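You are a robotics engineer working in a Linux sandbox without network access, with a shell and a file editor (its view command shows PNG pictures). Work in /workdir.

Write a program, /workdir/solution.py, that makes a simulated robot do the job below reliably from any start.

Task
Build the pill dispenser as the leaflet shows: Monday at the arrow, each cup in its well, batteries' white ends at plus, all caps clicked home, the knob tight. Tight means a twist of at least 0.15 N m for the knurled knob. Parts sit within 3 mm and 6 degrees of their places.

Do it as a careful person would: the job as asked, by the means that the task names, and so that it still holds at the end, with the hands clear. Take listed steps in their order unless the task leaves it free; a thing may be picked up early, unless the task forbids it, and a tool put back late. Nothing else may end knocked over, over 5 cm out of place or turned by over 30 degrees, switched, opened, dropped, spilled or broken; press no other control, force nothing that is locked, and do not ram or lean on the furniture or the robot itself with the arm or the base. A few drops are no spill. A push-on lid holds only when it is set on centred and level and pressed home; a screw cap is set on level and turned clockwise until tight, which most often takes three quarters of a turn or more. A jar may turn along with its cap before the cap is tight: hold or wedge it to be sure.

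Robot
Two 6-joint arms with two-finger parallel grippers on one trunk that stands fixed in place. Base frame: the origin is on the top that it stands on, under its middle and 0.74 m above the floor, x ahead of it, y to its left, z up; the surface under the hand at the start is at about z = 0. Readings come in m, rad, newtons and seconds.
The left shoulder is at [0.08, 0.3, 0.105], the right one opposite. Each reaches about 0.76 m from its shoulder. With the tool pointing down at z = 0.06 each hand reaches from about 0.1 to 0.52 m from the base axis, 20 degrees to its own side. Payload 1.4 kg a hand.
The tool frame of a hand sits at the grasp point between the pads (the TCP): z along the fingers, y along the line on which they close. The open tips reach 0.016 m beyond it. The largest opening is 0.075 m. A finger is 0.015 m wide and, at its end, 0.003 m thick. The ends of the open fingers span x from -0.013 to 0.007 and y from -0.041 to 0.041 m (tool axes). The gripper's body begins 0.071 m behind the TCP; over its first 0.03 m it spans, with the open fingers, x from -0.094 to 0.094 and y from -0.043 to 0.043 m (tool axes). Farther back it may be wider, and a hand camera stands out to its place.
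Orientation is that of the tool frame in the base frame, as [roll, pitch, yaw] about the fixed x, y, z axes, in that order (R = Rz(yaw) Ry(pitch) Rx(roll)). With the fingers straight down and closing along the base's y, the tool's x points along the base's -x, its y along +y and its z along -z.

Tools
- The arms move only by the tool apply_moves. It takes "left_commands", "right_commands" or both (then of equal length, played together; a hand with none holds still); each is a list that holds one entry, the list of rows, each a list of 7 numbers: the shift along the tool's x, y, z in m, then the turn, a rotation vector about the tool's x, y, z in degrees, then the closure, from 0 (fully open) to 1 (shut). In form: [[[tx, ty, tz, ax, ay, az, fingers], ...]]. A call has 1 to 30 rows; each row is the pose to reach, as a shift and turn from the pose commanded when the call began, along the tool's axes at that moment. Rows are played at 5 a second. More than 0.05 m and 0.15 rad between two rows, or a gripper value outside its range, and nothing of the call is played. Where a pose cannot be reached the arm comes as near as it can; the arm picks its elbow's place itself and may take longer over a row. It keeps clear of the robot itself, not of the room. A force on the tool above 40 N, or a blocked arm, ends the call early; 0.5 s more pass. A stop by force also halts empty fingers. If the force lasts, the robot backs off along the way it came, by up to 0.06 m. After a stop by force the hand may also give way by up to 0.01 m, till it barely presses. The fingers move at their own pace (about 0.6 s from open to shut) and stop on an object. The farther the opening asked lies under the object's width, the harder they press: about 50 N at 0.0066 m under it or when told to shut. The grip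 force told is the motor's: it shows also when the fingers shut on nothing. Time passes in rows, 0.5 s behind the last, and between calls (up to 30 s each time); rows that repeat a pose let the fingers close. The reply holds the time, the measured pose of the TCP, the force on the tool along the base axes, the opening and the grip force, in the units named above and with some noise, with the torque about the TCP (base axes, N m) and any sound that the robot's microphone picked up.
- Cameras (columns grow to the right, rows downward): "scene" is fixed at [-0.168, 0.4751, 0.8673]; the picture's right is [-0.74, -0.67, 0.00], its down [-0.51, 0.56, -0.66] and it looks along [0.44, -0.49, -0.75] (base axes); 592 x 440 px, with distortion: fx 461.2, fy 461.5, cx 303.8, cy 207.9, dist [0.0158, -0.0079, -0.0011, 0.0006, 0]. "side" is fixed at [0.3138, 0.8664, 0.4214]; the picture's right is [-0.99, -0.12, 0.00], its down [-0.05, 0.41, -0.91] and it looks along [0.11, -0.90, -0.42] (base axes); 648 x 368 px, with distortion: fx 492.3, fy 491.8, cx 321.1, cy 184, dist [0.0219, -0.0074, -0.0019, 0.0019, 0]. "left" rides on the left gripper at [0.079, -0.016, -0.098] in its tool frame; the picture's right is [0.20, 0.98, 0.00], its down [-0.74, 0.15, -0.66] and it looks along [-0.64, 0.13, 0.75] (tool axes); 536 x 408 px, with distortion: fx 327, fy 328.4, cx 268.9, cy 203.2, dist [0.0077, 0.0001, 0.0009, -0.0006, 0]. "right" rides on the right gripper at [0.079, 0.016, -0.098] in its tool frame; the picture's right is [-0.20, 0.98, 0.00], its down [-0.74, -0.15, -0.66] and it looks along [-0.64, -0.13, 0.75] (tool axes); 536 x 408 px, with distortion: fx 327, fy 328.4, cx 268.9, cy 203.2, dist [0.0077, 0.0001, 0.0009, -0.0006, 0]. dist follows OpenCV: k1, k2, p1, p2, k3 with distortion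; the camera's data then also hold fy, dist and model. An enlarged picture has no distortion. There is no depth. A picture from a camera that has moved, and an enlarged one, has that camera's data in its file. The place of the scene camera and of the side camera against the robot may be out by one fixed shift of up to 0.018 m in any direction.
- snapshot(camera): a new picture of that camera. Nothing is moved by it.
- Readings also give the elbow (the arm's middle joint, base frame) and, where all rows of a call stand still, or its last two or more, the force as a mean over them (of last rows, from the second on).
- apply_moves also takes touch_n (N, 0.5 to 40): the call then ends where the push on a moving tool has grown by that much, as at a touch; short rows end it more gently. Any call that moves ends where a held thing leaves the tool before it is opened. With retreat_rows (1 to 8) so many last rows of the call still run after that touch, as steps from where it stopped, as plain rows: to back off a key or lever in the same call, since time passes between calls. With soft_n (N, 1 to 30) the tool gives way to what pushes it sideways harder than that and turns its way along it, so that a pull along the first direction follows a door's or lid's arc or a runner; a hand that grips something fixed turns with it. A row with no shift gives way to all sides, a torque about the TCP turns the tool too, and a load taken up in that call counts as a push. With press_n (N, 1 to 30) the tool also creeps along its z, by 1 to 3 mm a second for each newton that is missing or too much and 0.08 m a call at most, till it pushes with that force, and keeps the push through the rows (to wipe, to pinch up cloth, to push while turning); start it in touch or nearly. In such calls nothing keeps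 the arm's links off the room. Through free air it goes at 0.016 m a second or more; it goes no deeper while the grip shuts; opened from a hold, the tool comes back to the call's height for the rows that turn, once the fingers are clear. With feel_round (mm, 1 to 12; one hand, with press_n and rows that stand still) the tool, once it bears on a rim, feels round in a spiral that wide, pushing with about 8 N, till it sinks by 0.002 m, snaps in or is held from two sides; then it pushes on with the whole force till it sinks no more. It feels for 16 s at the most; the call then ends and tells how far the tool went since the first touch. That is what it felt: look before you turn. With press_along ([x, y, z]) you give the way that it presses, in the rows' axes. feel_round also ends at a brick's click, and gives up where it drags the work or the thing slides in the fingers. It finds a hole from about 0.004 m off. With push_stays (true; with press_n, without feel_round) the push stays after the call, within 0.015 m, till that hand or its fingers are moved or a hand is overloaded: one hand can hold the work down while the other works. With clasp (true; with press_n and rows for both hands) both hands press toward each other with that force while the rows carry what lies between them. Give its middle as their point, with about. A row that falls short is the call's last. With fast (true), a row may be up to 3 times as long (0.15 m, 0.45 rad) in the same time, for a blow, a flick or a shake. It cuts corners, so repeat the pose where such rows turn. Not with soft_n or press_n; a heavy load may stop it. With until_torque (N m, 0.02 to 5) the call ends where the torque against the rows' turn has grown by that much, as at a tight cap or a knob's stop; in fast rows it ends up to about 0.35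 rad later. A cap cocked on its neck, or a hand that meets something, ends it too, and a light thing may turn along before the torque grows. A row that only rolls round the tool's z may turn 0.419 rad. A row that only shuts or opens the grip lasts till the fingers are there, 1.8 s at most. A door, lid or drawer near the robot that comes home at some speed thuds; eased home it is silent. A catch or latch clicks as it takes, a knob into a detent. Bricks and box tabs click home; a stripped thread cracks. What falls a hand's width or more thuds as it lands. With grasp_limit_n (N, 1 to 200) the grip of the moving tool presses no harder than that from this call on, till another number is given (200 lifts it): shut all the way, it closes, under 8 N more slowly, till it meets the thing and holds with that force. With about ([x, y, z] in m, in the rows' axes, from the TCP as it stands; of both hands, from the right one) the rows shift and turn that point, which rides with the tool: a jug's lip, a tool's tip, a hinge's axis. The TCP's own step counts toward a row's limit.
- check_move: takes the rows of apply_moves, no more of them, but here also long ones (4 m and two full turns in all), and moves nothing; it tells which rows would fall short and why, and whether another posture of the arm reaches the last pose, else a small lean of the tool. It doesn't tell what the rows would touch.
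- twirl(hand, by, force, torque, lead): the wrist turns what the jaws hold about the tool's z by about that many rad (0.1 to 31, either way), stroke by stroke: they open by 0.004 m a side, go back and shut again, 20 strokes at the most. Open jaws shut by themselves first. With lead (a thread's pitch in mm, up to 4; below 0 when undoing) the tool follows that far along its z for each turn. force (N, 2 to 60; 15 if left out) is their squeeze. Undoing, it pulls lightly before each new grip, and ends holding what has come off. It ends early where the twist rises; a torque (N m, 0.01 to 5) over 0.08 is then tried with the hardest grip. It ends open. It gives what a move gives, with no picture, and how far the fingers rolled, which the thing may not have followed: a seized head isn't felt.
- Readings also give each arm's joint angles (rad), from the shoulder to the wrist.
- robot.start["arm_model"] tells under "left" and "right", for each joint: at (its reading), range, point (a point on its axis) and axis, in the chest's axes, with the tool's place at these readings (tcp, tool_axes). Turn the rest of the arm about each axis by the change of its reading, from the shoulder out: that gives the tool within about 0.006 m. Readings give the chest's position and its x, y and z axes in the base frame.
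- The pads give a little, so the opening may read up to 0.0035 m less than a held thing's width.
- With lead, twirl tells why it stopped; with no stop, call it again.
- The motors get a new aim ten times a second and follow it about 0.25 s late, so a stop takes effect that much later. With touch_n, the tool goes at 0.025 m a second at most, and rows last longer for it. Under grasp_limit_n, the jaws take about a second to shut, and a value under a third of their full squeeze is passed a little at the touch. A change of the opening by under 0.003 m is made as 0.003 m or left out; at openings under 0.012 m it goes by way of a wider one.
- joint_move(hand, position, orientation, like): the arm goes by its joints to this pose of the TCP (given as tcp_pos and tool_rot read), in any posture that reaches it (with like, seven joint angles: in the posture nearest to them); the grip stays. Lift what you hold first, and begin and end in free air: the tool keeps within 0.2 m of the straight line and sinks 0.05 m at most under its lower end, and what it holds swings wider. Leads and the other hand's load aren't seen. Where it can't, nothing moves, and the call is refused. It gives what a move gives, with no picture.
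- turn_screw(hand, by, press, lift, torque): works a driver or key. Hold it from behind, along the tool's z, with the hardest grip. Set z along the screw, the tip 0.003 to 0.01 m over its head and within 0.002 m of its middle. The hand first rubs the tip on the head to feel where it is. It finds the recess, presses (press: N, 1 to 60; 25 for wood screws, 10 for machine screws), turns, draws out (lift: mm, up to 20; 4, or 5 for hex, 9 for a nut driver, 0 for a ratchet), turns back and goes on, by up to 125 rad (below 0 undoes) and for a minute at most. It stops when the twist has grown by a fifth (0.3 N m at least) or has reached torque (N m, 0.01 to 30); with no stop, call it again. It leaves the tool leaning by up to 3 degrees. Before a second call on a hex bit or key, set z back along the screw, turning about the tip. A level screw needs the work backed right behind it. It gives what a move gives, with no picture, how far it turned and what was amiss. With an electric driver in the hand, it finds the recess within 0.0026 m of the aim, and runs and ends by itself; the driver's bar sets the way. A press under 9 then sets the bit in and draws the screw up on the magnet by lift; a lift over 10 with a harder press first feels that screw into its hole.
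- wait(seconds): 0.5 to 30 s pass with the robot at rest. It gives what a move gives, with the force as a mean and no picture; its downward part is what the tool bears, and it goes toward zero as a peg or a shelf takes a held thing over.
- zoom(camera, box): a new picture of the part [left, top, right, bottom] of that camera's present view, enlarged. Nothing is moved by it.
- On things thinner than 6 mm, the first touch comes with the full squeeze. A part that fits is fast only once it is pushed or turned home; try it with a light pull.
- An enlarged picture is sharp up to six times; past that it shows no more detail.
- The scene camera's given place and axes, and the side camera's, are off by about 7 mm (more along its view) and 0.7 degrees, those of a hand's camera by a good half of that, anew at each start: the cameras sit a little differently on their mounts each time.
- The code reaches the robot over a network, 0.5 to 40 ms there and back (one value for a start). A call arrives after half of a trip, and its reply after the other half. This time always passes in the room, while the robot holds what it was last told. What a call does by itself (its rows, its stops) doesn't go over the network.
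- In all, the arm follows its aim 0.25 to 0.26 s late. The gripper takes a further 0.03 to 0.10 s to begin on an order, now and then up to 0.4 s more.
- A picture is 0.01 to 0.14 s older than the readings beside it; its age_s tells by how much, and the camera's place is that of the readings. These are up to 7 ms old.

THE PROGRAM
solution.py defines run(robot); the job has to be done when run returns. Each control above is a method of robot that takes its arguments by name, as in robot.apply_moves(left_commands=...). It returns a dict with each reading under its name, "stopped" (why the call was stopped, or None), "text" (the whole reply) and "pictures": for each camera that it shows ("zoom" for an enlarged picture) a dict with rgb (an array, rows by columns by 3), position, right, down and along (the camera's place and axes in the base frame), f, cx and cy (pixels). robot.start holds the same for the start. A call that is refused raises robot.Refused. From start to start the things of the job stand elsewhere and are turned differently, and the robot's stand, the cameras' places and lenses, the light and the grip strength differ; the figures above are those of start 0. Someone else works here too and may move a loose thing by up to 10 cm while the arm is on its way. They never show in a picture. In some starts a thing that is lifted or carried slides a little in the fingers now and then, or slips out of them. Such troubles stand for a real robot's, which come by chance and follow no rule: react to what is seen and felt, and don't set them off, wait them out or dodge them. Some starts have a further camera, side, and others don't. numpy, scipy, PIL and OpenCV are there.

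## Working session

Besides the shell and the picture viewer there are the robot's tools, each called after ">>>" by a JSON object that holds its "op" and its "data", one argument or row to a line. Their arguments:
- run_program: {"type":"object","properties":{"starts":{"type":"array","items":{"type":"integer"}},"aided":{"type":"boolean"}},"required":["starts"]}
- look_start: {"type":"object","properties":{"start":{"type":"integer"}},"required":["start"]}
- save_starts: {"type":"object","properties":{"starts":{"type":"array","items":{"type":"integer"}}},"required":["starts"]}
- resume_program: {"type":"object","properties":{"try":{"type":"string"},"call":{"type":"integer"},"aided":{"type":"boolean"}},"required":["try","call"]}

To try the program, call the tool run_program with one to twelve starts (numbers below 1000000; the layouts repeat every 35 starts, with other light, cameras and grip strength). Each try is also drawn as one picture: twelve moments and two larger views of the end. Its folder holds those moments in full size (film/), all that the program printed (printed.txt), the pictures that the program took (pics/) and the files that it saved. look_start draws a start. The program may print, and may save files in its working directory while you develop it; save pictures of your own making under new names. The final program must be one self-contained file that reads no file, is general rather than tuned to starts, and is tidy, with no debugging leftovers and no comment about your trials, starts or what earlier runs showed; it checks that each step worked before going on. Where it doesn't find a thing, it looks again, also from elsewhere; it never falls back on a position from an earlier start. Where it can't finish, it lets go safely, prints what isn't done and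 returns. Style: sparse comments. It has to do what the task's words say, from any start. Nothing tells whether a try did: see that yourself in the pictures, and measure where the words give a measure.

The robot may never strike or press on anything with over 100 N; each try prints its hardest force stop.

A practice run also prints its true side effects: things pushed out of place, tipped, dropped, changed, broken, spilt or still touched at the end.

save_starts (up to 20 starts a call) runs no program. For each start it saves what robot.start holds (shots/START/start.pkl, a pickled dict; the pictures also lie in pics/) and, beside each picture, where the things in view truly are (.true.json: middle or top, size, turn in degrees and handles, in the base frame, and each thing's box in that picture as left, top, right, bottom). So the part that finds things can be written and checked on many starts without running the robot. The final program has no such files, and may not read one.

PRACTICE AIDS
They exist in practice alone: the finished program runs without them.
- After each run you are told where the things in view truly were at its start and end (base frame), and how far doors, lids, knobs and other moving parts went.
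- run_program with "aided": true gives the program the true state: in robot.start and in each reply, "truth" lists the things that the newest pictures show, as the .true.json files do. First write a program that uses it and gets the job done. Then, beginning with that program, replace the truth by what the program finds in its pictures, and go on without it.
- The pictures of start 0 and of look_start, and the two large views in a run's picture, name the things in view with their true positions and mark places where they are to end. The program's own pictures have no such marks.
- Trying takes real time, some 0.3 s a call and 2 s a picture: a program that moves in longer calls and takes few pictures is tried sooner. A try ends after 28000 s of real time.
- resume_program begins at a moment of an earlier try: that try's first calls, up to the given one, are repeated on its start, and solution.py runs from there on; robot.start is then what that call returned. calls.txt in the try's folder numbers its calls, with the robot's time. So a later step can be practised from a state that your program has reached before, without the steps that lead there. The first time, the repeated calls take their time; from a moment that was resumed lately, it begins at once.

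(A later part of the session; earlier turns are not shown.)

```bash
cd /workdir; cat src/20_solids.py src/40_vision.py
```

```text
# ---------------------------------------------------------------- solids

class Solid:
    """A convex prism, a cylinder or a tube along the z of its own frame, sized in mm. Without a colour it is clear."""

    def __init__(self, z, colour, outline=None, radius=0.0, bore=0.0, at=(0, 0), R=EYE, fillet=0.0, edges='sfc'):
        self.z = np.array(z, float) * MM
        self.colour = None if colour is None else np.array(colour, float)
        self.radius, self.bore, self.fillet = radius * MM, bore * MM, fillet * MM
        self.T = frame(R, np.r_[at, 0][:3] * MM)
        self.edges = edges  # which to look for: s silhouettes, f the foot's rim, c creases
        self.outline = None if outline is None else np.array(outline, float) * MM
        if outline is not None:
            self.sides = np.roll(self.outline, -1, 0) - self.outline
            self.normals = np.c_[unit(self.sides)[:, ::-1] * [1, -1], np.zeros(len(outline))]
            self.offsets = (self.normals[:, :2] * self.outline).sum(1)
        ring = self.radius * rz(np.arange(16) * np.pi / 8)[:, :2, 0] if outline is None else self.outline
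        self.corners = np.concatenate([np.c_[ring, np.full(len(ring), height)] for height in self.z])
        self.reach = norm(ring).max()

    def distance(self, points):
        if self.outline is None:
            out = norm(points[..., :2])
            aside = np.maximum(out - self.radius, self.bore - out) if self.bore else out - self.radius
        else:
            aside = (points @ self.normals.T - self.offsets).max(-1)
        above = np.maximum(points[..., 2] - self.z[1], self.z[0] - points[..., 2])
        return np.where((aside > 0) & (above > 0), np.hypot(aside, above), np.maximum(aside, above))

    def hit(self, eye, rays):
        """Where rays enter the solid (inf if never), and whether they enter by an end face."""
        with np.errstate(divide='ignore', invalid='ignore'):
            a, b = (self.z[:, None] - eye[2]) / rays[:, 2]
            face, leave = np.minimum(a, b), np.maximum(a, b)
            if self.outline is None:
                near, far = self.crossing(eye, rays, self.radius)
            else:
                slope = rays @ self.normals.T
                t = (self.offsets - self.normals @ eye) / slope
                near, far = np.where(slope < 0, t, -np.inf).max(1), np.where(slope >= 0, t, np.inf).min(1)
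            enter = np.maximum(face, near)
            if self.bore:
                near, exit_ = self.crossing(eye, rays, self.bore)
                enter = np.where((near < enter) & (enter < exit_), exit_, enter)
            return np.where((enter < np.minimum(leave, far)) & (enter > 0), enter, np.inf), enter == face

    @staticmethod
    def crossing(eye, rays, radius):
        a, b = (rays[:, :2] ** 2).sum(1), rays[:, :2] @ eye[:2]
        root = np.sqrt(b * b - a * (eye[:2] @ eye[:2] - radius ** 2))
        return (-b - root) / a, (-b + root) / a

    def rims(self, eye, spacing):
        """Points on the edges that face the eye: as if sharp, as rounded, and their directions."""
        pieces = []

        def add(points, along, one, other):
            pieces.append(np.stack(np.broadcast_arrays(points, along, one, other)))

        def line(a, b, one, other):
            n = int(norm(b - a) / spacing + 0.6)
            add(a + (np.arange(n)[:, None] + 0.5) / max(n, 1) * (b - a), unit(b - a), one, other)

        if self.outline is None:
            for radius, sign in ((self.radius, 1), (self.bore, -1)):
                n = max(int(2 * np.pi * radius / spacing), 8) if radius else 0
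                a = (np.arange(n) + 0.3) * 2 * np.pi / max(n, 1)
                out = np.c_[np.cos(a), np.sin(a), 0 * a]
                for z, end in zip(self.z, (-UP, UP)):
                    add(out * radius + UP * z, np.cross(UP, out), end, out * sign)
        else:
            for k, (corner, side) in enumerate(zip(self.outline, self.sides)):
                for z, end in zip(self.z, (-UP, UP)):
                    line(np.r_[corner, z], np.r_[corner + side, z], end, self.normals[k])
                line(np.r_[corner, self.z[0]], np.r_[corner, self.z[1]], self.normals[k - 1], self.normals[k])
        sharp, along, one, other = np.concatenate(pieces, 1)
        facing = ((eye - sharp) * one).sum(1) > 0, ((eye - sharp) * other).sum(1) > 0
        crease = facing[0] & facing[1]
        wanted = np.where(one[:, 2] < 0, 'f' in self.edges, 's' in self.edges)
        keep = (facing[0] != facing[1]) & wanted | crease & ('c' in self.edges) & (along[:, 2] == 0)
        outward = unit(np.cross(along, eye - sharp))
        outward *= np.sign((outward * (one + other)).sum(1))[:, None]
        outward[crease] = unit(one + other)[crease]
        found = [np.stack([sharp, sharp + self.fillet * (outward - one - other), along])[:, keep]]
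        if self.outline is None and 's' in self.edges and norm(eye[:2]) > self.radius:
            pieces.clear()
            for sign in (-1, 1):
                a = np.arctan2(eye[1], eye[0]) + sign * np.arccos(self.radius / norm(eye[:2]))
                foot = self.radius * np.array([np.cos(a), np.sin(a), 0])
                line(foot + UP * (self.z[0] + self.fillet), foot + UP * (self.z[1] - self.fillet), UP, UP)
            found.append(np.concatenate(pieces, 1)[[0, 0, 1]])
        return np.concatenate(found, 1)


class Dome(Solid):
    """The upper half of an ellipsoid that stands on z[0]."""

    def to_ball(self, eye):
        scale = np.array([self.radius, self.radius, np.ptp(self.z)])
        return (eye - UP * self.z[0]) / scale, scale

    def hit(self, eye, rays):
        eye, scale = self.to_ball(eye)
        a, b = ((rays / scale) ** 2).sum(1), rays / scale @ eye
        with np.errstate(invalid='ignore'):
            enter = (-b - np.sqrt(b * b - a * (eye @ eye - 1))) / a
            return np.where(enter > 0, enter, np.inf), enter < 0

    def rims(self, eye, spacing):
        eye, scale = self.to_ball(eye)
        across = unit(np.cross(eye, [0.6, 0.8, 0.0]))
        a = np.arange(0, 2 * np.pi, spacing / self.radius)[:, None]
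        out = np.cos(a) * across + np.sin(a) * np.cross(unit(eye), across)
        points = (eye / (eye @ eye) + out * np.sqrt(max(1 - 1 / (eye @ eye), 0))) * scale + UP * self.z[0]
        return np.stack([points, points, unit(np.cross(eye, out) * scale)])[:, points[:, 2] > self.z[0]]


def box(x, y, z, colour, **more):
    a, b = (x[1] - x[0]) / 2, (y[1] - y[0]) / 2
    return Solid(z, colour, [(-a, -b), (a, -b), (a, b), (-a, b)], at=(np.mean(x), np.mean(y)), **more)


def block(at, size, z, colour, **more):
    return box(at[0] + np.array([-0.5, 0.5]) * size[0], at[1] + np.array([-0.5, 0.5]) * size[1], z, colour, **more)


def disc(radius, z, colour, **more):
    return Solid(z, colour, radius=radius, **more)


def placed(solids, T):
    copies = [copy.copy(solid) for solid in solids]
    for solid in copies:
        solid.T = T @ solid.T
    return copies


def distance_to(solids, points, limit):
    """How far each point is from the nearest solid, up to a limit."""
    shape, points = points.shape[:-1], points.reshape(-1, 3)
    least = np.full(len(points), float(limit))
    x, y, z = np.ascontiguousarray(points.T)
    for solid in solids:
        corners = apply(solid.T, solid.corners)
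        low, high = corners.min(0) - limit, corners.max(0) + limit
        near = np.flatnonzero((z < high[2]) & (y > low[1]) & (y < high[1]) & (x > low[0]) & (x < high[0]))
        if len(near):
            least[near] = np.minimum(least[near], solid.distance((points[near] - solid.T[:3, 3]) @ solid.T[:3, :3]))
    return least.reshape(shape)


# ---------------------------------------------------------------- fitting models to pictures

TONES = np.array([[0.2, 0.2, 0.2], [0.71, -0.71, 0.0], [0.41, 0.41, -0.82]])


def tones(rgb):
    """Log colour, with brightness played down so that shadows matter little."""
    return (np.log(np.asarray(rgb, np.float32) + 22) @ TONES.T).astype(np.float32)


class Camera:
    """A pinhole camera at the pose T."""

    def __init__(self, picture, T):
        self.f, self.centre, self.T = picture['f'], np.array([picture['cx'], picture['cy']]), T
        self.size = np.array(picture['rgb'].shape[1::-1])

    @property
    def eye(self):
        return self.T[:3, 3]

    def depth(self, points):
        return (points - self.eye) @ self.T[:3, 2]

    def pixel(self, points):
        c = (points - self.eye) @ self.T[:3, :3]
        return self.f * c[..., :2] / np.maximum(c[..., 2:], 1e-3) + self.centre

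    def rays(self, pixels):
        xy = (pixels - self.centre) / self.f
        return np.concatenate([xy, np.ones_like(xy[..., :1])], -1) @ self.T[:3, :3].T

    def ground(self, pixels, z=0.0):
        rays = self.rays(pixels)
        return self.eye + rays * ((z - self.eye[2]) / np.minimum(rays[..., 2], -1e-3))[..., None]


def camera_of(picture):
    return frame(np.c_[picture['right'], picture['down'], picture['along']], picture['position'])


class View(Camera):
    """An undistorted picture; `hidden` marks what the robot itself covers in it."""

    def __init__(self, picture, T=None):
        super().__init__(picture, camera_of(picture) if T is None else T)
        self.picture, self.rgb = picture, picture['rgb']
        self.tones = cv2.GaussianBlur(tones(self.rgb), (0, 0), 0.7)
        self.hidden = np.zeros(self.rgb.shape[:2], np.uint8)

    def hide(self, points, margin):
        hull = cv2.convexHull(np.clip(self.pixel(points), -9000, 9000).round().astype(np.int32))
        cv2.fillConvexPoly(self.hidden, hull, 1)
        cv2.polylines(self.hidden, [np.r_[hull, hull[:1]]], True, 1,
                      int(2 * margin * self.f / max(self.depth(points).max(), 0.1)) + 1)

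    def shows(self, pixels, border=3):
        inside = ((pixels >= border) & (pixels <= self.size - 1 - border)).all(-1)
        at = np.clip(pixels, 0, self.size - 1).astype(int)
        return inside & (self.hidden[at[..., 1], at[..., 0]] == 0)

    def sample(self, image, pixels):
        pixels = np.asarray(pixels, np.float32)
        return cv2.remap(image, pixels[..., 0], pixels[..., 1], cv2.INTER_LINEAR, borderMode=cv2.BORDER_REPLICATE)


def cast(scene, eye, rays):
    """Depth, number of the solid and shaded colour that each ray meets first."""
    depth, which = np.full(len(rays), np.inf), np.full(len(rays), -1)
    colour = np.tile(np.array(WOOD, float), (len(rays), 1))
    heading = unit(rays)
    for k, solid in enumerate(scene):
        T = solid.T
        middle = T[:3, 3] + T[:3, 2] * solid.z.mean() - eye
        bound = solid.reach ** 2 + np.ptp(solid.z) ** 2 / 4
        near = np.flatnonzero(middle @ middle - (heading @ middle) ** 2 < bound)
        if len(near) and solid.colour is not None:
            t, end = solid.hit((eye - T[:3, 3]) @ T[:3, :3], rays[near] @ T[:3, :3])
            first = t < depth[near]
            near, upright = near[first], abs(T[2, 2]) > 0.7
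            depth[near], which[near] = t[first], k
            colour[near] = solid.colour * np.where(end[first] == upright, 1.0, 0.62)[:, None]
    return depth, which, colour


class Edges:
    """The visible edge points of a model at a pose, each with the colour step expected across it."""

    def __init__(self, view, solids, T, around=(), spacing=6.0, border=3):
        scene = placed(solids, T)
        pieces, owner = [np.zeros((3, 0, 3))], []
        for k, solid in enumerate(scene):
            S = solid.T
            distance = view.depth(S[:3, 3] + S[:3, 2] * solid.z.mean())
            if solid.edges and distance > 0.03:
                rims = solid.rims(apply(inv(S), view.eye), spacing * distance / view.f) @ S[:3, :3].T
                rims[:2] += S[:3, 3]
                pieces.append(rims)
                owner += [k] * rims.shape[1]
        sharp, points, along = np.concatenate(pieces, 1)
        pixels = view.pixel(points)
        index = np.flatnonzero(view.shows(pixels, border) & (view.depth(points) > 0.03))
        sharp, owner, pixels = sharp[index], np.array(owner, int)[index], pixels[index]
        normals = unit(view.pixel(points[index] + along[index] * 1e-4) - pixels)[:, ::-1] * [1, -1]
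        distance = view.depth(sharp)
        aside = normals * (0.2 * MM * view.f / distance)[:, None]
        rays = view.rays(np.r_[view.pixel(sharp) + aside, view.pixel(sharp) - aside])
        depth, which, colour = (np.stack(np.split(a, 2)) for a in cast(scene + list(around), view.eye, rays))
        step = tones(colour[0]) - tones(colour[1])
        curve = np.sqrt(0.5 * MM * np.array([solid.radius for solid in solids]))[owner]
        free = depth > distance - 1.5 * MM - curve * (which == owner)
        keep = (which == owner).any(0) & free.all(0) & (norm(step) > 0.12)
        self.index, self.owner, self.pixels, self.normals = index[keep], owner[keep], pixels[keep], normals[keep]
        self.local = apply(inv(T), points[self.index])
        self.contrast, self.tint = norm(step[keep]), unit(step[keep])
        self.view = view

    def __len__(self):
        return len(self.index)

    def measure(self, reach):
        """Offsets (px) and strengths (0 to 1) of the likeliest edges along each normal."""
        view, steps = self.view, np.arange(-reach - 2, reach + 3)
        line = self.pixels[:, None] + steps[None, :, None] * self.normals[:, None]
        along = self.normals[:, None, ::-1] * [1.5, -1.5]
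        profile = sum(view.sample(view.tones, line + k * along) for k in (-1.5, -0.5, 0.5, 1.5)) / 4
        change = profile[:, 2:] - profile[:, :-2]
        size = norm(change)
        agree = np.clip((change * self.tint[:, None]).sum(2) / (size + 1e-6), 0, 1)[:, 1:-1]
        before, here, after = size[:, :-2], size[:, 1:-1], size[:, 2:]
        peak = (here > before) & (here >= after) & view.shows(line[:, 2:-2], 1)
        light = 1 - 22 * np.exp(-profile[:, 2:-2, 0] / 0.6)
        clear = (here / (0.13 * self.contrast[:, None] * light ** 2 + 0.04)) ** 4
        strength = clear / (1 + clear) * (0.15 + 0.85 * agree ** 1.5) * peak
        offset = steps[2:-2] + np.clip(0.5 * (before - after) / np.minimum(before - 2 * here + after, -1e-6), -1, 1)
        best = np.argsort(-strength, 1)[:, :4]
        self.offsets, self.strengths = np.take_along_axis(offset, best, 1), np.take_along_axis(strength, best, 1)

    def misses(self, T, blur):
        """At pose T: how far the picture's edges lie off (px), how much each counts, and the slopes by a step of T."""
        view, points = self.view, apply(T, self.local)
        moved = ((view.pixel(points) - self.pixels) * self.normals).sum(1)
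        off = self.offsets - moved[:, None]
        weight = self.strengths * np.exp(-0.5 * (off / blur) ** 2)
        total = weight.sum(1)
        c = (points - view.eye) @ view.T[:3, :3]
        slope = np.c_[self.normals, -(self.normals * c[:, :2]).sum(1) / c[:, 2]] * view.f / c[:, 2:] @ view.T[:3, :3].T
        return ((weight * off).sum(1) / (total + 1e-9), np.minimum(total, 1),
                np.c_[slope, np.cross(points - T[:3, 3], slope)])


class Fit:
    """A model's pose as fitted to one or more views; `doubt` is the covariance of the guess."""

    def __init__(self, views, solids, guess, doubt, around=(), reach=8, start=None):
        prior = np.linalg.inv(doubt)
        T = guess if start is None else start
        self.T, self.score, self.count, self.doubt, self.edges = T, 0.0, 0, doubt, []
        for blurs in ((reach * 0.7, reach * 0.5, reach * 0.35, reach * 0.25), (2.0, 1.6, 1.2, 1.0, 0.9, 0.9)):
            edges = [e for e in (Edges(view, solids, T, around) for view in views) if len(e)]
            if sum(map(len, edges)) < 6:
                return
            for e in edges:
                e.measure(int(np.ceil(blurs[0] * 1.5)) + 1)
            for blur in blurs:
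                for _ in range(2):
                    miss, weight, slope = map(np.concatenate, zip(*(e.misses(T, max(blur, 1.0)) for e in edges)))
                    scaled = slope.T * weight / (4 + blur ** 2)
                    info = scaled @ slope + prior
                    T = nudged(T, np.linalg.solve(info, scaled @ miss + prior @ between(T, guess)))
        self.T, self.doubt, self.edges = T, np.linalg.inv(info), edges
        self.weight = np.concatenate([e.misses(T, 1.5)[1] for e in edges])
        self.owner = np.concatenate([e.owner for e in edges])
        self.score, self.count = self.weight.mean(), len(self.weight)

    def seen(self, view):
        """The score in one of the views alone."""
        return max((e.misses(self.T, 1.5)[1].mean() for e in self.edges if e.view is view), default=0.0)


def slide(view, solids, poses, reach, around=(), keep=1):
    """Slides each pose across the picture by up to `reach` (m); returns the best as (score, pose)."""
    middle = poses[0][:3, 3] + poses[0][:3, 2] * solids[0].z[1]
    scale = view.f / max(view.depth(middle), 0.05)
    shrink = int(np.clip(max(scale * 1.2 * MM, scale * reach / 36), 1, 8) + 0.5)
    n = int(np.ceil(scale * reach / shrink))
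    height, width = view.size[::-1] // shrink
    small = cv2.resize(view.tones[:height * shrink, :width * shrink], (width, height), interpolation=cv2.INTER_AREA)
    small = cv2.GaussianBlur(small, (0, 0), 0.8)
    rise = np.concatenate([cv2.Sobel(small, -1, 1, 0, scale=0.25), cv2.Sobel(small, -1, 0, 1, scale=0.25)], 2)
    rise[view.hidden[:height * shrink:shrink, :width * shrink:shrink] > 0] = 0
    rise = np.pad(rise, ((n + 1, n + 1), (n + 1, n + 1), (0, 0)))
    busy = 1 / (np.sqrt((rise ** 2).sum(2)) + 1e-4)
    far = np.hypot(*np.mgrid[-n:n + 1, -n:n + 1]) / (n + 1)
    results = []
    for T in poses:
        edges = Edges(view, solids, T, around, spacing=max(4.0, 2.5 * shrink))
        if len(edges) < 6:
            continue
        chosen = np.unique(np.linspace(0, len(edges) - 1, 160).astype(int))
        votes = np.zeros((2 * n + 1, 2 * n + 1), np.float32)
        filters = (edges.normals[:, :, None] * edges.tint[:, None]).reshape(-1, 6).astype(np.float32)
        for k in chosen:
            u, v = np.round((edges.pixels[k] + 0.5) / shrink + 0.5).astype(int)
            window = np.s_[v:v + 2 * n + 1, u:u + 2 * n + 1]
            along = np.maximum(rise[window] @ filters[k], 0)
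            votes += np.minimum(along / (0.3 * edges.contrast[k]), 1) * (along * busy[window]) ** 2
        votes *= (1 - 0.15 * far ** 2) / len(chosen)
        v, u = np.unravel_index(votes.argmax(), votes.shape)
        centre = apply(T, edges.local).mean(0)
        target = view.ground(view.pixel(centre) + (np.array([u, v]) - n) * shrink, centre[2])
        results.append((float(votes.max()), shift(*(target - centre)) @ T))
    return sorted(results, key=lambda r: -r[0])[:keep]


def likeness(view, points, colour):
    """How near the picture's colour at these points is to that colour, from 0 to 1."""
    off = (view.sample(view.tones, view.pixel(points)) - tones(colour)) * [0.5, 1, 1]
    return np.exp(-(off ** 2).sum(-1) / 0.3 ** 2)


def colour_match(view, part, T):
    """How well the hue and the mottle of a part's patch are borne out, from 0 to 1."""
    colour, radius, middle = part.patch
    points = apply(T, middle + rz(np.arange(60) * 2.4)[:, :, 0] * np.linspace(0.1, 0.7, 60)[:, None] * radius)
    seen, wanted = view.sample(view.tones, view.pixel(points)[None])[0, :, 1:] @ [1, 1j], tones(colour)[1:] @ [1, 1j]
    if part.mottle is None:
        return np.exp(-(max(abs(seen - wanted).mean() - 0.17, 0) / 0.15) ** 2) if part.radius < 0.06 else 1.0
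    strongest = seen[np.argsort(-abs(seen - 0.2 - 0.4j))[:24]].mean()
    uneven = max(abs(seen.std() / abs(strongest) - part.mottle) - 0.06, 0)
    return np.exp(-(np.angle(strongest / wanted) / (16 * DEG)) ** 2 - (uneven / 0.15) ** 2)


def patches(view, patch, count):
    """The places over the table where the picture shows a patch of that colour and size, the likeliest first."""
    colour, radius, middle = patch
    step = radius / 4
    grid = vector(*np.meshgrid(np.arange(-0.08, 0.72, step), np.arange(-0.96, 0.96, step)), middle[2])
    away = view.eye - grid
    seen = view.shows(view.pixel(grid)) & (view.depth(grid) > 0.05) & (away[..., 2] > 0.45 * norm(away))
    like, ring = likeness(view, grid, colour) * seen, np.hypot(*np.mgrid[-7:8, -7:8])
    inner, outer = (cv2.filter2D(like, -1, mask / mask.sum()) for mask in (ring <= 3.7, abs(ring - 6.2) < 1))
    contrast = inner - outer
    peak = (contrast > 0.12) & (contrast == cv2.dilate(contrast, np.ones((9, 9))))
    return grid[peak][np.argsort(-contrast[peak])[:count]]
```

```bash
cd /workdir; for f in dev/build.sh dev/hooks.py dev/trace.py dev/x9.py dev/why.sh dev/fake.py dev/cfg.py dev/sub.py; do echo "#### $f"; cat $f; done
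```

```text
#### dev/build.sh
#!/bin/bash
cd /workdir; (for f in src/*.py; do cat $f; done; for f in "$@"; do cat dev/$f.py; done) > solution.py; python -c "compile(open('/workdir/solution.py').read(),'s','exec')"
python /workdir/dev/names.py
#### dev/hooks.py


# ================= DEV HOOKS
import pickle, time, os, sys, traceback
np.set_printoptions(precision=2, suppress=True, linewidth=200)
exec(open('/workdir/dev/truthmap.py').read())


class Spy:
    def __init__(s, robot):
        s.robot, s.start, s.Refused, s.n, s.truth, s.last, s.texts = robot, robot.start, robot.Refused, 0, robot.start.get('truth', []), robot.start, []
    def __getattr__(s, name):
        f = getattr(s.robot, name)
        def call(**k):
            s.n += 1
            r = f(**k)
            if r.get('truth') and r.get('pictures'): s.truth = r['truth']
            if 't' in r: s.last = r
            extra = [l for l in r['text'].split('\n') if not any(l.startswith(p) for p in ('t:', 'left_', 'right_', 'chest', 'pictur', 'Pictur')) and 'joints allow' not in l]
            if name not in ('zoom', 'snapshot') and any(e.strip() for e in extra): log('   [%d %s] %s' % (s.n, name, ' | '.join(e for e in extra if e.strip())[:400]))
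            return r
        return call

LOG = open('log.txt', 'w')
def log(*a):
    print(*a, file=LOG, flush=True)

def true_of(job, part):
    c = [truth_pose(t) for p, t in truth_parts(job, job.robot.truth) if p.name == part.name]
    held = [a for a in job.arms if a.load is part]
    at = held[0].pose @ held[0].grip if held else part.pose
    return min(c, key=lambda T: norm(T[:3, 3] - at[:3, 3])) if c else None

def fmt(step): return '[%5.1f %5.1f %5.1f | %4.1f %4.1f %5.1f]' % (*(step[:3] / MM), *(step[3:] / DEG))

def draw(view, fits):
    im = view.rgb[:, :, ::-1].copy()
    cs, _ = cv2.findContours(view.hidden, cv2.RETR_LIST, cv2.CHAIN_APPROX_SIMPLE); cv2.drawContours(im, cs, -1, (255, 128, 0), 1)
    for f in fits:
        for e in f.edges:
            if e.view is not view: continue
            for p, k in zip(view.pixel(apply(f.T, e.local)), e.misses(f.T, 1.5)[1]):
                cv2.circle(im, tuple(np.round(p * 16).astype(int)), 16, (0, 255, 0) if k > 0.4 else (255, 0, 255), -1, cv2.LINE_AA, 4)
    return im

def dump(job, name):
    st = dict(n=job.robot.n, sightings=job.sightings, marks=job.marks, bench=job.bench, room=[(s.__dict__) for s in job.room], cams=job.fixed_cameras, stand=job.stand.place, off_stand=job.washer.carrier is None,
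              parts=[(p.place, p.home) for p in [job.base] + job.parts],
              arms=[{k: (job.parts.index(v) if isinstance(v, Part) else v) for k, v in a.__dict__.items() if k not in ('robot', 'finger_views')} for a in job.arms])
    pickle.dump(st, open('state_%s.pkl' % name, 'wb')); log('== state', name, 'call', job.robot.n, 't %.0f' % job.robot.last['t'])

def undump(job, path):
    st = pickle.load(open(path, 'rb')); job.bench = st['bench']; job.sightings, job.marks = st['sightings'], st['marks']; job.robot.n = st['n']
    job.fixed_cameras = st.get('cams', {'scene': (592, 440)}); job.room = []; job.stand.place = st['stand']
    for d in st['room']:
        s = Solid.__new__(Solid); s.__dict__.update(d); job.room.append(s)
    for p, (a, b) in zip([job.base] + job.parts, st['parts']): p.place, p.home = a, b
    if job.washer.home or st.get('off_stand'): job.washer.carrier = None
    for a, d in zip(job.arms, st['arms']):
        a.__dict__.update(d); a.load = None if a.load is None else job.parts[a.load]

def stub_survey(job):
    set_truth(job, job.robot.truth)
    v = View(job.robot.start['pictures']['scene'])
    job.bench = flat(0.53, slide(v, LEAFLET, [flat(0.53, job.base.pose[1, 3])], 0.1)[0][1][1, 3])
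#### dev/trace.py

T0 = time.time(); FITS = []
def force(job, arm): return np.array(job.robot.last[arm.hand + '_force'])
def wrap_method(cls, name, after=None, before=None):
    f = getattr(cls, name)
    def g(self, *a, **k):
        if before: before(self, *a, **k)
        r = f(self, *a, **k)
        if after: after(self, r, *a, **k)
        return r
    setattr(cls, name, g)

def snap(job, views, fit, tag):
    for v, k in zip(views, 'abcdefgh'): cv2.imwrite('fit_%03d%s_%s.jpg' % (job.robot.n, k, tag.replace(' ', '')), draw(v, [fit]))

def true_step(job, part):
    a, b = true_of(job, part), true_of(job, part.host)
    return None if a is None or b is None else inv(b) @ a

def true_rel(job, part):
    a, b = true_of(job, part), true_of(job, part.host)
    return '' if a is None or b is None else 'TRUE ' + fmt(between(part.seat, inv(b) @ a))

def pack(v): return dict(pic={**v.picture, 'rgb': cv2.imencode('.jpg', v.rgb, [cv2.IMWRITE_JPEG_QUALITY, 96])[1]}, T=v.T, hand=v.hand, hidden=np.packbits(v.hidden))
def record(job, kind, arm, views, part, args, fit):
    with open('fits.pkl', 'ab') as f:
        pickle.dump(dict(kind=kind, n=job.robot.n, views=[pack(v) for v in views], part=([job.base] + job.parts).index(part) if part in [job.base] + job.parts else part.name, args=args, T=fit.T, score=fit.score, bench=job.bench, stand=job.stand.place, off_stand=job.washer.carrier is None, rel=None if part.host is None and arm.load is None else true_step(job, arm.load or part),
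                         places=[(p.place, p.home) for p in [job.base] + job.parts], load=None if arm.load is None else job.parts.index(arm.load), grip=arm.grip), f)

def t_refit(job, fit, arm, views, part, guess, *a):
    log('  %d refit %s %.2f n %d' % (job.robot.n, part.name, fit.score, fit.count), fmt(between(guess, fit.T))); snap(job, views, fit, part.name)
    record(job, 'refit', arm, views, part, (guess,) + a, fit)
def t_grip(job, fit, arm, view, mm, *a):
    log('  %d grip%s %.2f n %d' % (job.robot.n, ' loose' * (mm > 1), fit.score, fit.count), fmt(between(arm.grip, inv(view.hand) @ fit.T)), 'gap %.1f' % (arm.gap / MM)); snap(job, [view], fit, 'held' + 'loose' * (mm > 1))
    if mm < 1: record(job, 'grip', arm, [view], arm.load, (mm,) + a, fit)
wrap_method(Watcher, 'refit', t_refit); wrap_method(Watcher, 'refit_grip', t_grip)
wrap_method(Planner, 'next_move', lambda job, r, part: log('##', part.name, job.arms[r[0][0]].hand, 'tilt %.0f' % (TILTS[r[0][2]] / DEG), 'final', r[2], 'call', job.robot.n, 't %.0f real %.0f cpu %.0f' % (job.robot.last['t'], time.time() - T0, time.process_time())))
wrap_method(Handler, 'grasp', lambda job, r, arm, part: log('  took: gap %.1f' % (arm.gap / MM), 'grip vs plan', fmt(between(inv(grasps(part)[arm.choice[1:]]), arm.grip))))
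wrap_method(Job, 'sight_seat', lambda job, r, arm, *a: log('    seen rel', fmt(between(np.eye(4), inv(r) @ arm.pose @ arm.grip)), true_rel(job, arm.load)))
wrap_method(Handler, 'lower', lambda job, r, arm, T, h, free=False: log('  %d lower %s' % (job.robot.n, r), 'to %.1f' % (h[-1] / MM), fmt(between(T, arm.pose)), force(job, arm)))
_push = Arm.push
def push(arm, F):
    p = arm.pose; _push(arm, F); log('  push', F, fmt(between(p, arm.pose)))
Arm.push = push
#### dev/x9.py

def note_trouble(self, e): log('!!', repr(e), '>'.join(x.name for x in traceback.extract_tb(e.__traceback__)), 'call', self.robot.n)
Job.note_trouble = note_trouble
_follow = Arm.follow
def follow(arm, poses, **k):
    _follow(arm, poses, **k)
    if 'until_torque' in k: log('  stroke', arm.robot.n, len(poses), fmt(between(poses[-1], arm.pose)), (arm.aim - arm.q)[5] / DEG, arm.robot.last[arm.hand + '_torque'], arm.cut_short)
Arm.follow = follow

def run(robot):
    robot = Spy(robot); job = Job(robot)
    try:
        if RESUME: undump(job, RESUME); [a.take(robot.start) for a in job.arms]
        else: job.survey(); report(job); dump(job, 'survey')
        for k, part in enumerate(job.parts):
            if part.home or k not in WHICH: continue
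            arm, seat = job.persist(job.fit_in, part)
            if part is job.knob: job.persist(job.tighten, part)
            views = [arm.view(part.hull(seat, 0.02))]
            fit = job.refit(arm, views, part, seat, 1.5, 2 if part.turns else 0.01, 1.5)
            log('  done', true_rel(job, part)); dump(job, str(k))
        for arm in job.arms: job.rest(arm)
    except Exception: log(traceback.format_exc()); print('CRASH')
RESUME = None; WHICH = range(16)

def report(job):
    log('bench', job.bench[:2, 3] / MM, yaw_of(job.bench) / DEG, 'views', len(job.album), 'misfit', job.misfit.max(), len(job.marks))
    tr = truth_parts(job, job.robot.start.get('truth', []))
    for p in [job.base] + job.parts:
        c = [truth_pose(t) for q, t in tr if q.name == p.name]
        log('  ', p.name, None if p.pose is None else fmt(min((between(T, p.pose) for T in c), key=lambda d: norm(d[:3]))) if c else p.pose[:2, 3])
#### dev/why.sh
#!/bin/bash
# usage: why.sh RUNPREFIX
for d in /workdir/runs/$1_*; do echo "=== $(basename $d) $(grep -c '^== state' $d/log.txt) states"; grep "^!!" $d/log.txt | sed 's/persist>//; s/fit_in>//; s/ call [0-9]*//; s/>g>/>/g' | uniq -c | cut -c1-170; grep -A30 "^Traceback" $d/log.txt | grep -v "^ *\^\|^$" | tail -1 | cut -c1-150; done
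#### dev/fake.py
"""Kinematic stand-in: checks grips, views and routes on all layouts."""
exec(open('/workdir/dev/lib.py').read())
exec(open('/workdir/dev/truthmap.py').read())
BEN=pickle.load(open('/workdir/dev/benches.pkl','rb'))
class R: pass
class FFit:
    def __init__(s,T): s.T,s.score,s.count=T,0.9,100
    def seen(s,v): return 0.9
class FView: pass
def fplay(arm,path,gap=None,**o):
    arm.rows=getattr(arm,'rows',0)+len(path); arm.calls=getattr(arm,'calls',0)+1
    arm.q=np.array(path[-1]); arm.command=arm.reading=skeleton(arm.side,arm.q)[1]; arm.cut_short=arm.stopped='until_torque' in o
    if gap is not None: arm.gap=gap if gap>0 else arm.expect; arm.closure=1-arm.gap/OPEN
def fview(arm,points=None):
    v=FView(); v.hand=arm.pose; v.picture=None; return v
_src=open('/workdir/dev/t10.py').read(); exec(_src[_src.index('def prep'):_src.index('bd=')]+_src[_src.index('def cyl'):_src.index('K=list')])
PF={'px': 21.0, 'py': 95.4, 'ph': 37.2, 'pm': 20.9, 'r1': 31.5, 'h1': 97.9, 'm1': 12.1, 'sr': 41.9, 'sz': 109.3, 'sl': 0.01, 'sm': 30.7, 'um': 38.2, 'tr': 72.2, 'th': 82.4, 'tm': -11.9, 'pr': 2.4, 'cx': 77.9, 'cy': 16.3, 'cz': -109.2, 'cr': 21.3, 'dx': -33.6, 'dz': -75.0, 'dr': -218.5, 'palm': 7.7, 'bx': -25.6, 'wr': -89.8}
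def frefusals(arm,path,gap=None):
    arm.checks=getattr(arm,'checks',0)+1; n=len(path)
    return list(np.flatnonzero(~(model(PF,prep(np.full(n,arm.side),np.asarray(path),np.full(n,gap or OPEN*(1-arm.closure))))>float(os.environ.get('SAFE',3)))))
Arm.refusals=frefusals
Arm.play=fplay; Arm.view=fview; Arm.find_fingers=lambda a,p:None; Arm.view_of=lambda a,p:fview(a); Arm.push=lambda a,f:setattr(a,'clicks',a.clicks+1)
class Fake(Job):
    def refit(s,arm,views,part,guess,*a): return FFit(guess)
    def shut(s,arm,part): arm.gap=part.width-MM
    def inspect(s,part): s.look_at(part)
    def note_trouble(s,e): pass
    def refit_grip(s,arm,views,*a): return FFit(arm.pose@arm.grip)
    def relocate(s,arm,view,part,reach): return FFit(part.pose)
    def note(s,*a): return True
    def without_arms(s,v): return v
    def height_over(s,*a): return 0
def make(s,cls=None):
    r=R(); r.start=start_of(s); P=(cls or Fake)(r); set_truth(P,truth_of(s))
    for a in P.arms: a.lag=a.lag*0
    P.bench=flat(0.473 if s in(15,18) else 0.523,np.round((BEN[s]+0.01)/0.05)*0.05-0.01); P.room=MOUNTINGS+placed(BENCH,P.bench)
    for p in P.parts:
        if p.place is None:
            c=[flat(x,P.bench[1,3]+y) for x,y in((0.5,0.42),(0.42,0.42),(0.4,0.35),(0.3,0.3))] if p.name=='knob' else [flat(0.45,P.bench[1,3]-0.17,0,0.012)]
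            p.place=max(c,key=lambda T:distance_to(P.obstacles(),T[None,:3,3],0.06)[0])
    P.stand.place=levelled(P.washer.place)
    return P
if __name__=='__main__':
  import traceback
  for s in map(int,sys.argv[1:]) if len(sys.argv)>1 else range(35):
    P=make(s); out=[]; t0=time.time()
    def attempt(name,f):
        try: f()
        except Trouble as e:
            tb=[x.name for x in traceback.extract_tb(sys.exc_info()[2])][2:]
            out.append('%s: %s %s'%(name,e,'>'.join(tb)))
            pickle.dump((s,[(a.q,a.gap,None if a.load is None else P.parts.index(a.load),a.grip) for a in P.arms],[(p.place,p.home) for p in P.parts],getattr(P,'last_route',None)),open('/tmp/fail_%d_%s.pkl'%(s,name.replace(' ','')),'wb'))
            for a in P.arms:
                a.load=None; fplay(a,[a.joints_for(P.rest_pose(a))])
    _route=P.route
    def route(arm,goal,gap,*a): P.last_route=(P.arms.index(arm),goal,gap); return _route(arm,goal,gap,*a)
    P.route=route
    for a in P.arms: attempt('cal'+a.hand[0],lambda:P.calibrate(a,P.base,6))
    for p in P.parts:
        attempt(p.name[:7],lambda:(P.fit_in(p),p is P.knob and P.tighten(p))); p.place,p.home,p.carrier=p.seat,True,None
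        for a in P.arms: a.nsh=getattr(a,'nsh',0)+len(a.shunned); a.shunned=[]
    print(s,'%.0fs'%(time.time()-t0),'rows',sum(a.rows for a in P.arms),'calls',sum(a.calls for a in P.arms),'shunned',sum(a.nsh for a in P.arms),'; '.join(out),flush=True)
#### dev/cfg.py
RESUME='/workdir/runs/024_start15/state_2.pkl'; WHICH=[3]
#### dev/sub.py
def sub(f,a,b,n=1):
    f='/workdir/'+f; s=open(f).read(); assert s.count(a)>=1,(f,a); assert n==0 or s.count(a)==1,('many',f,a); open(f,'w').write(s.replace(a,b))
def span(f,a,b,new):
    f='/workdir/'+f; s=open(f).read(); i=s.index(a); j=s.index(b,i) if b else len(s); open(f,'w').write(s[:i]+new+s[j:])
```

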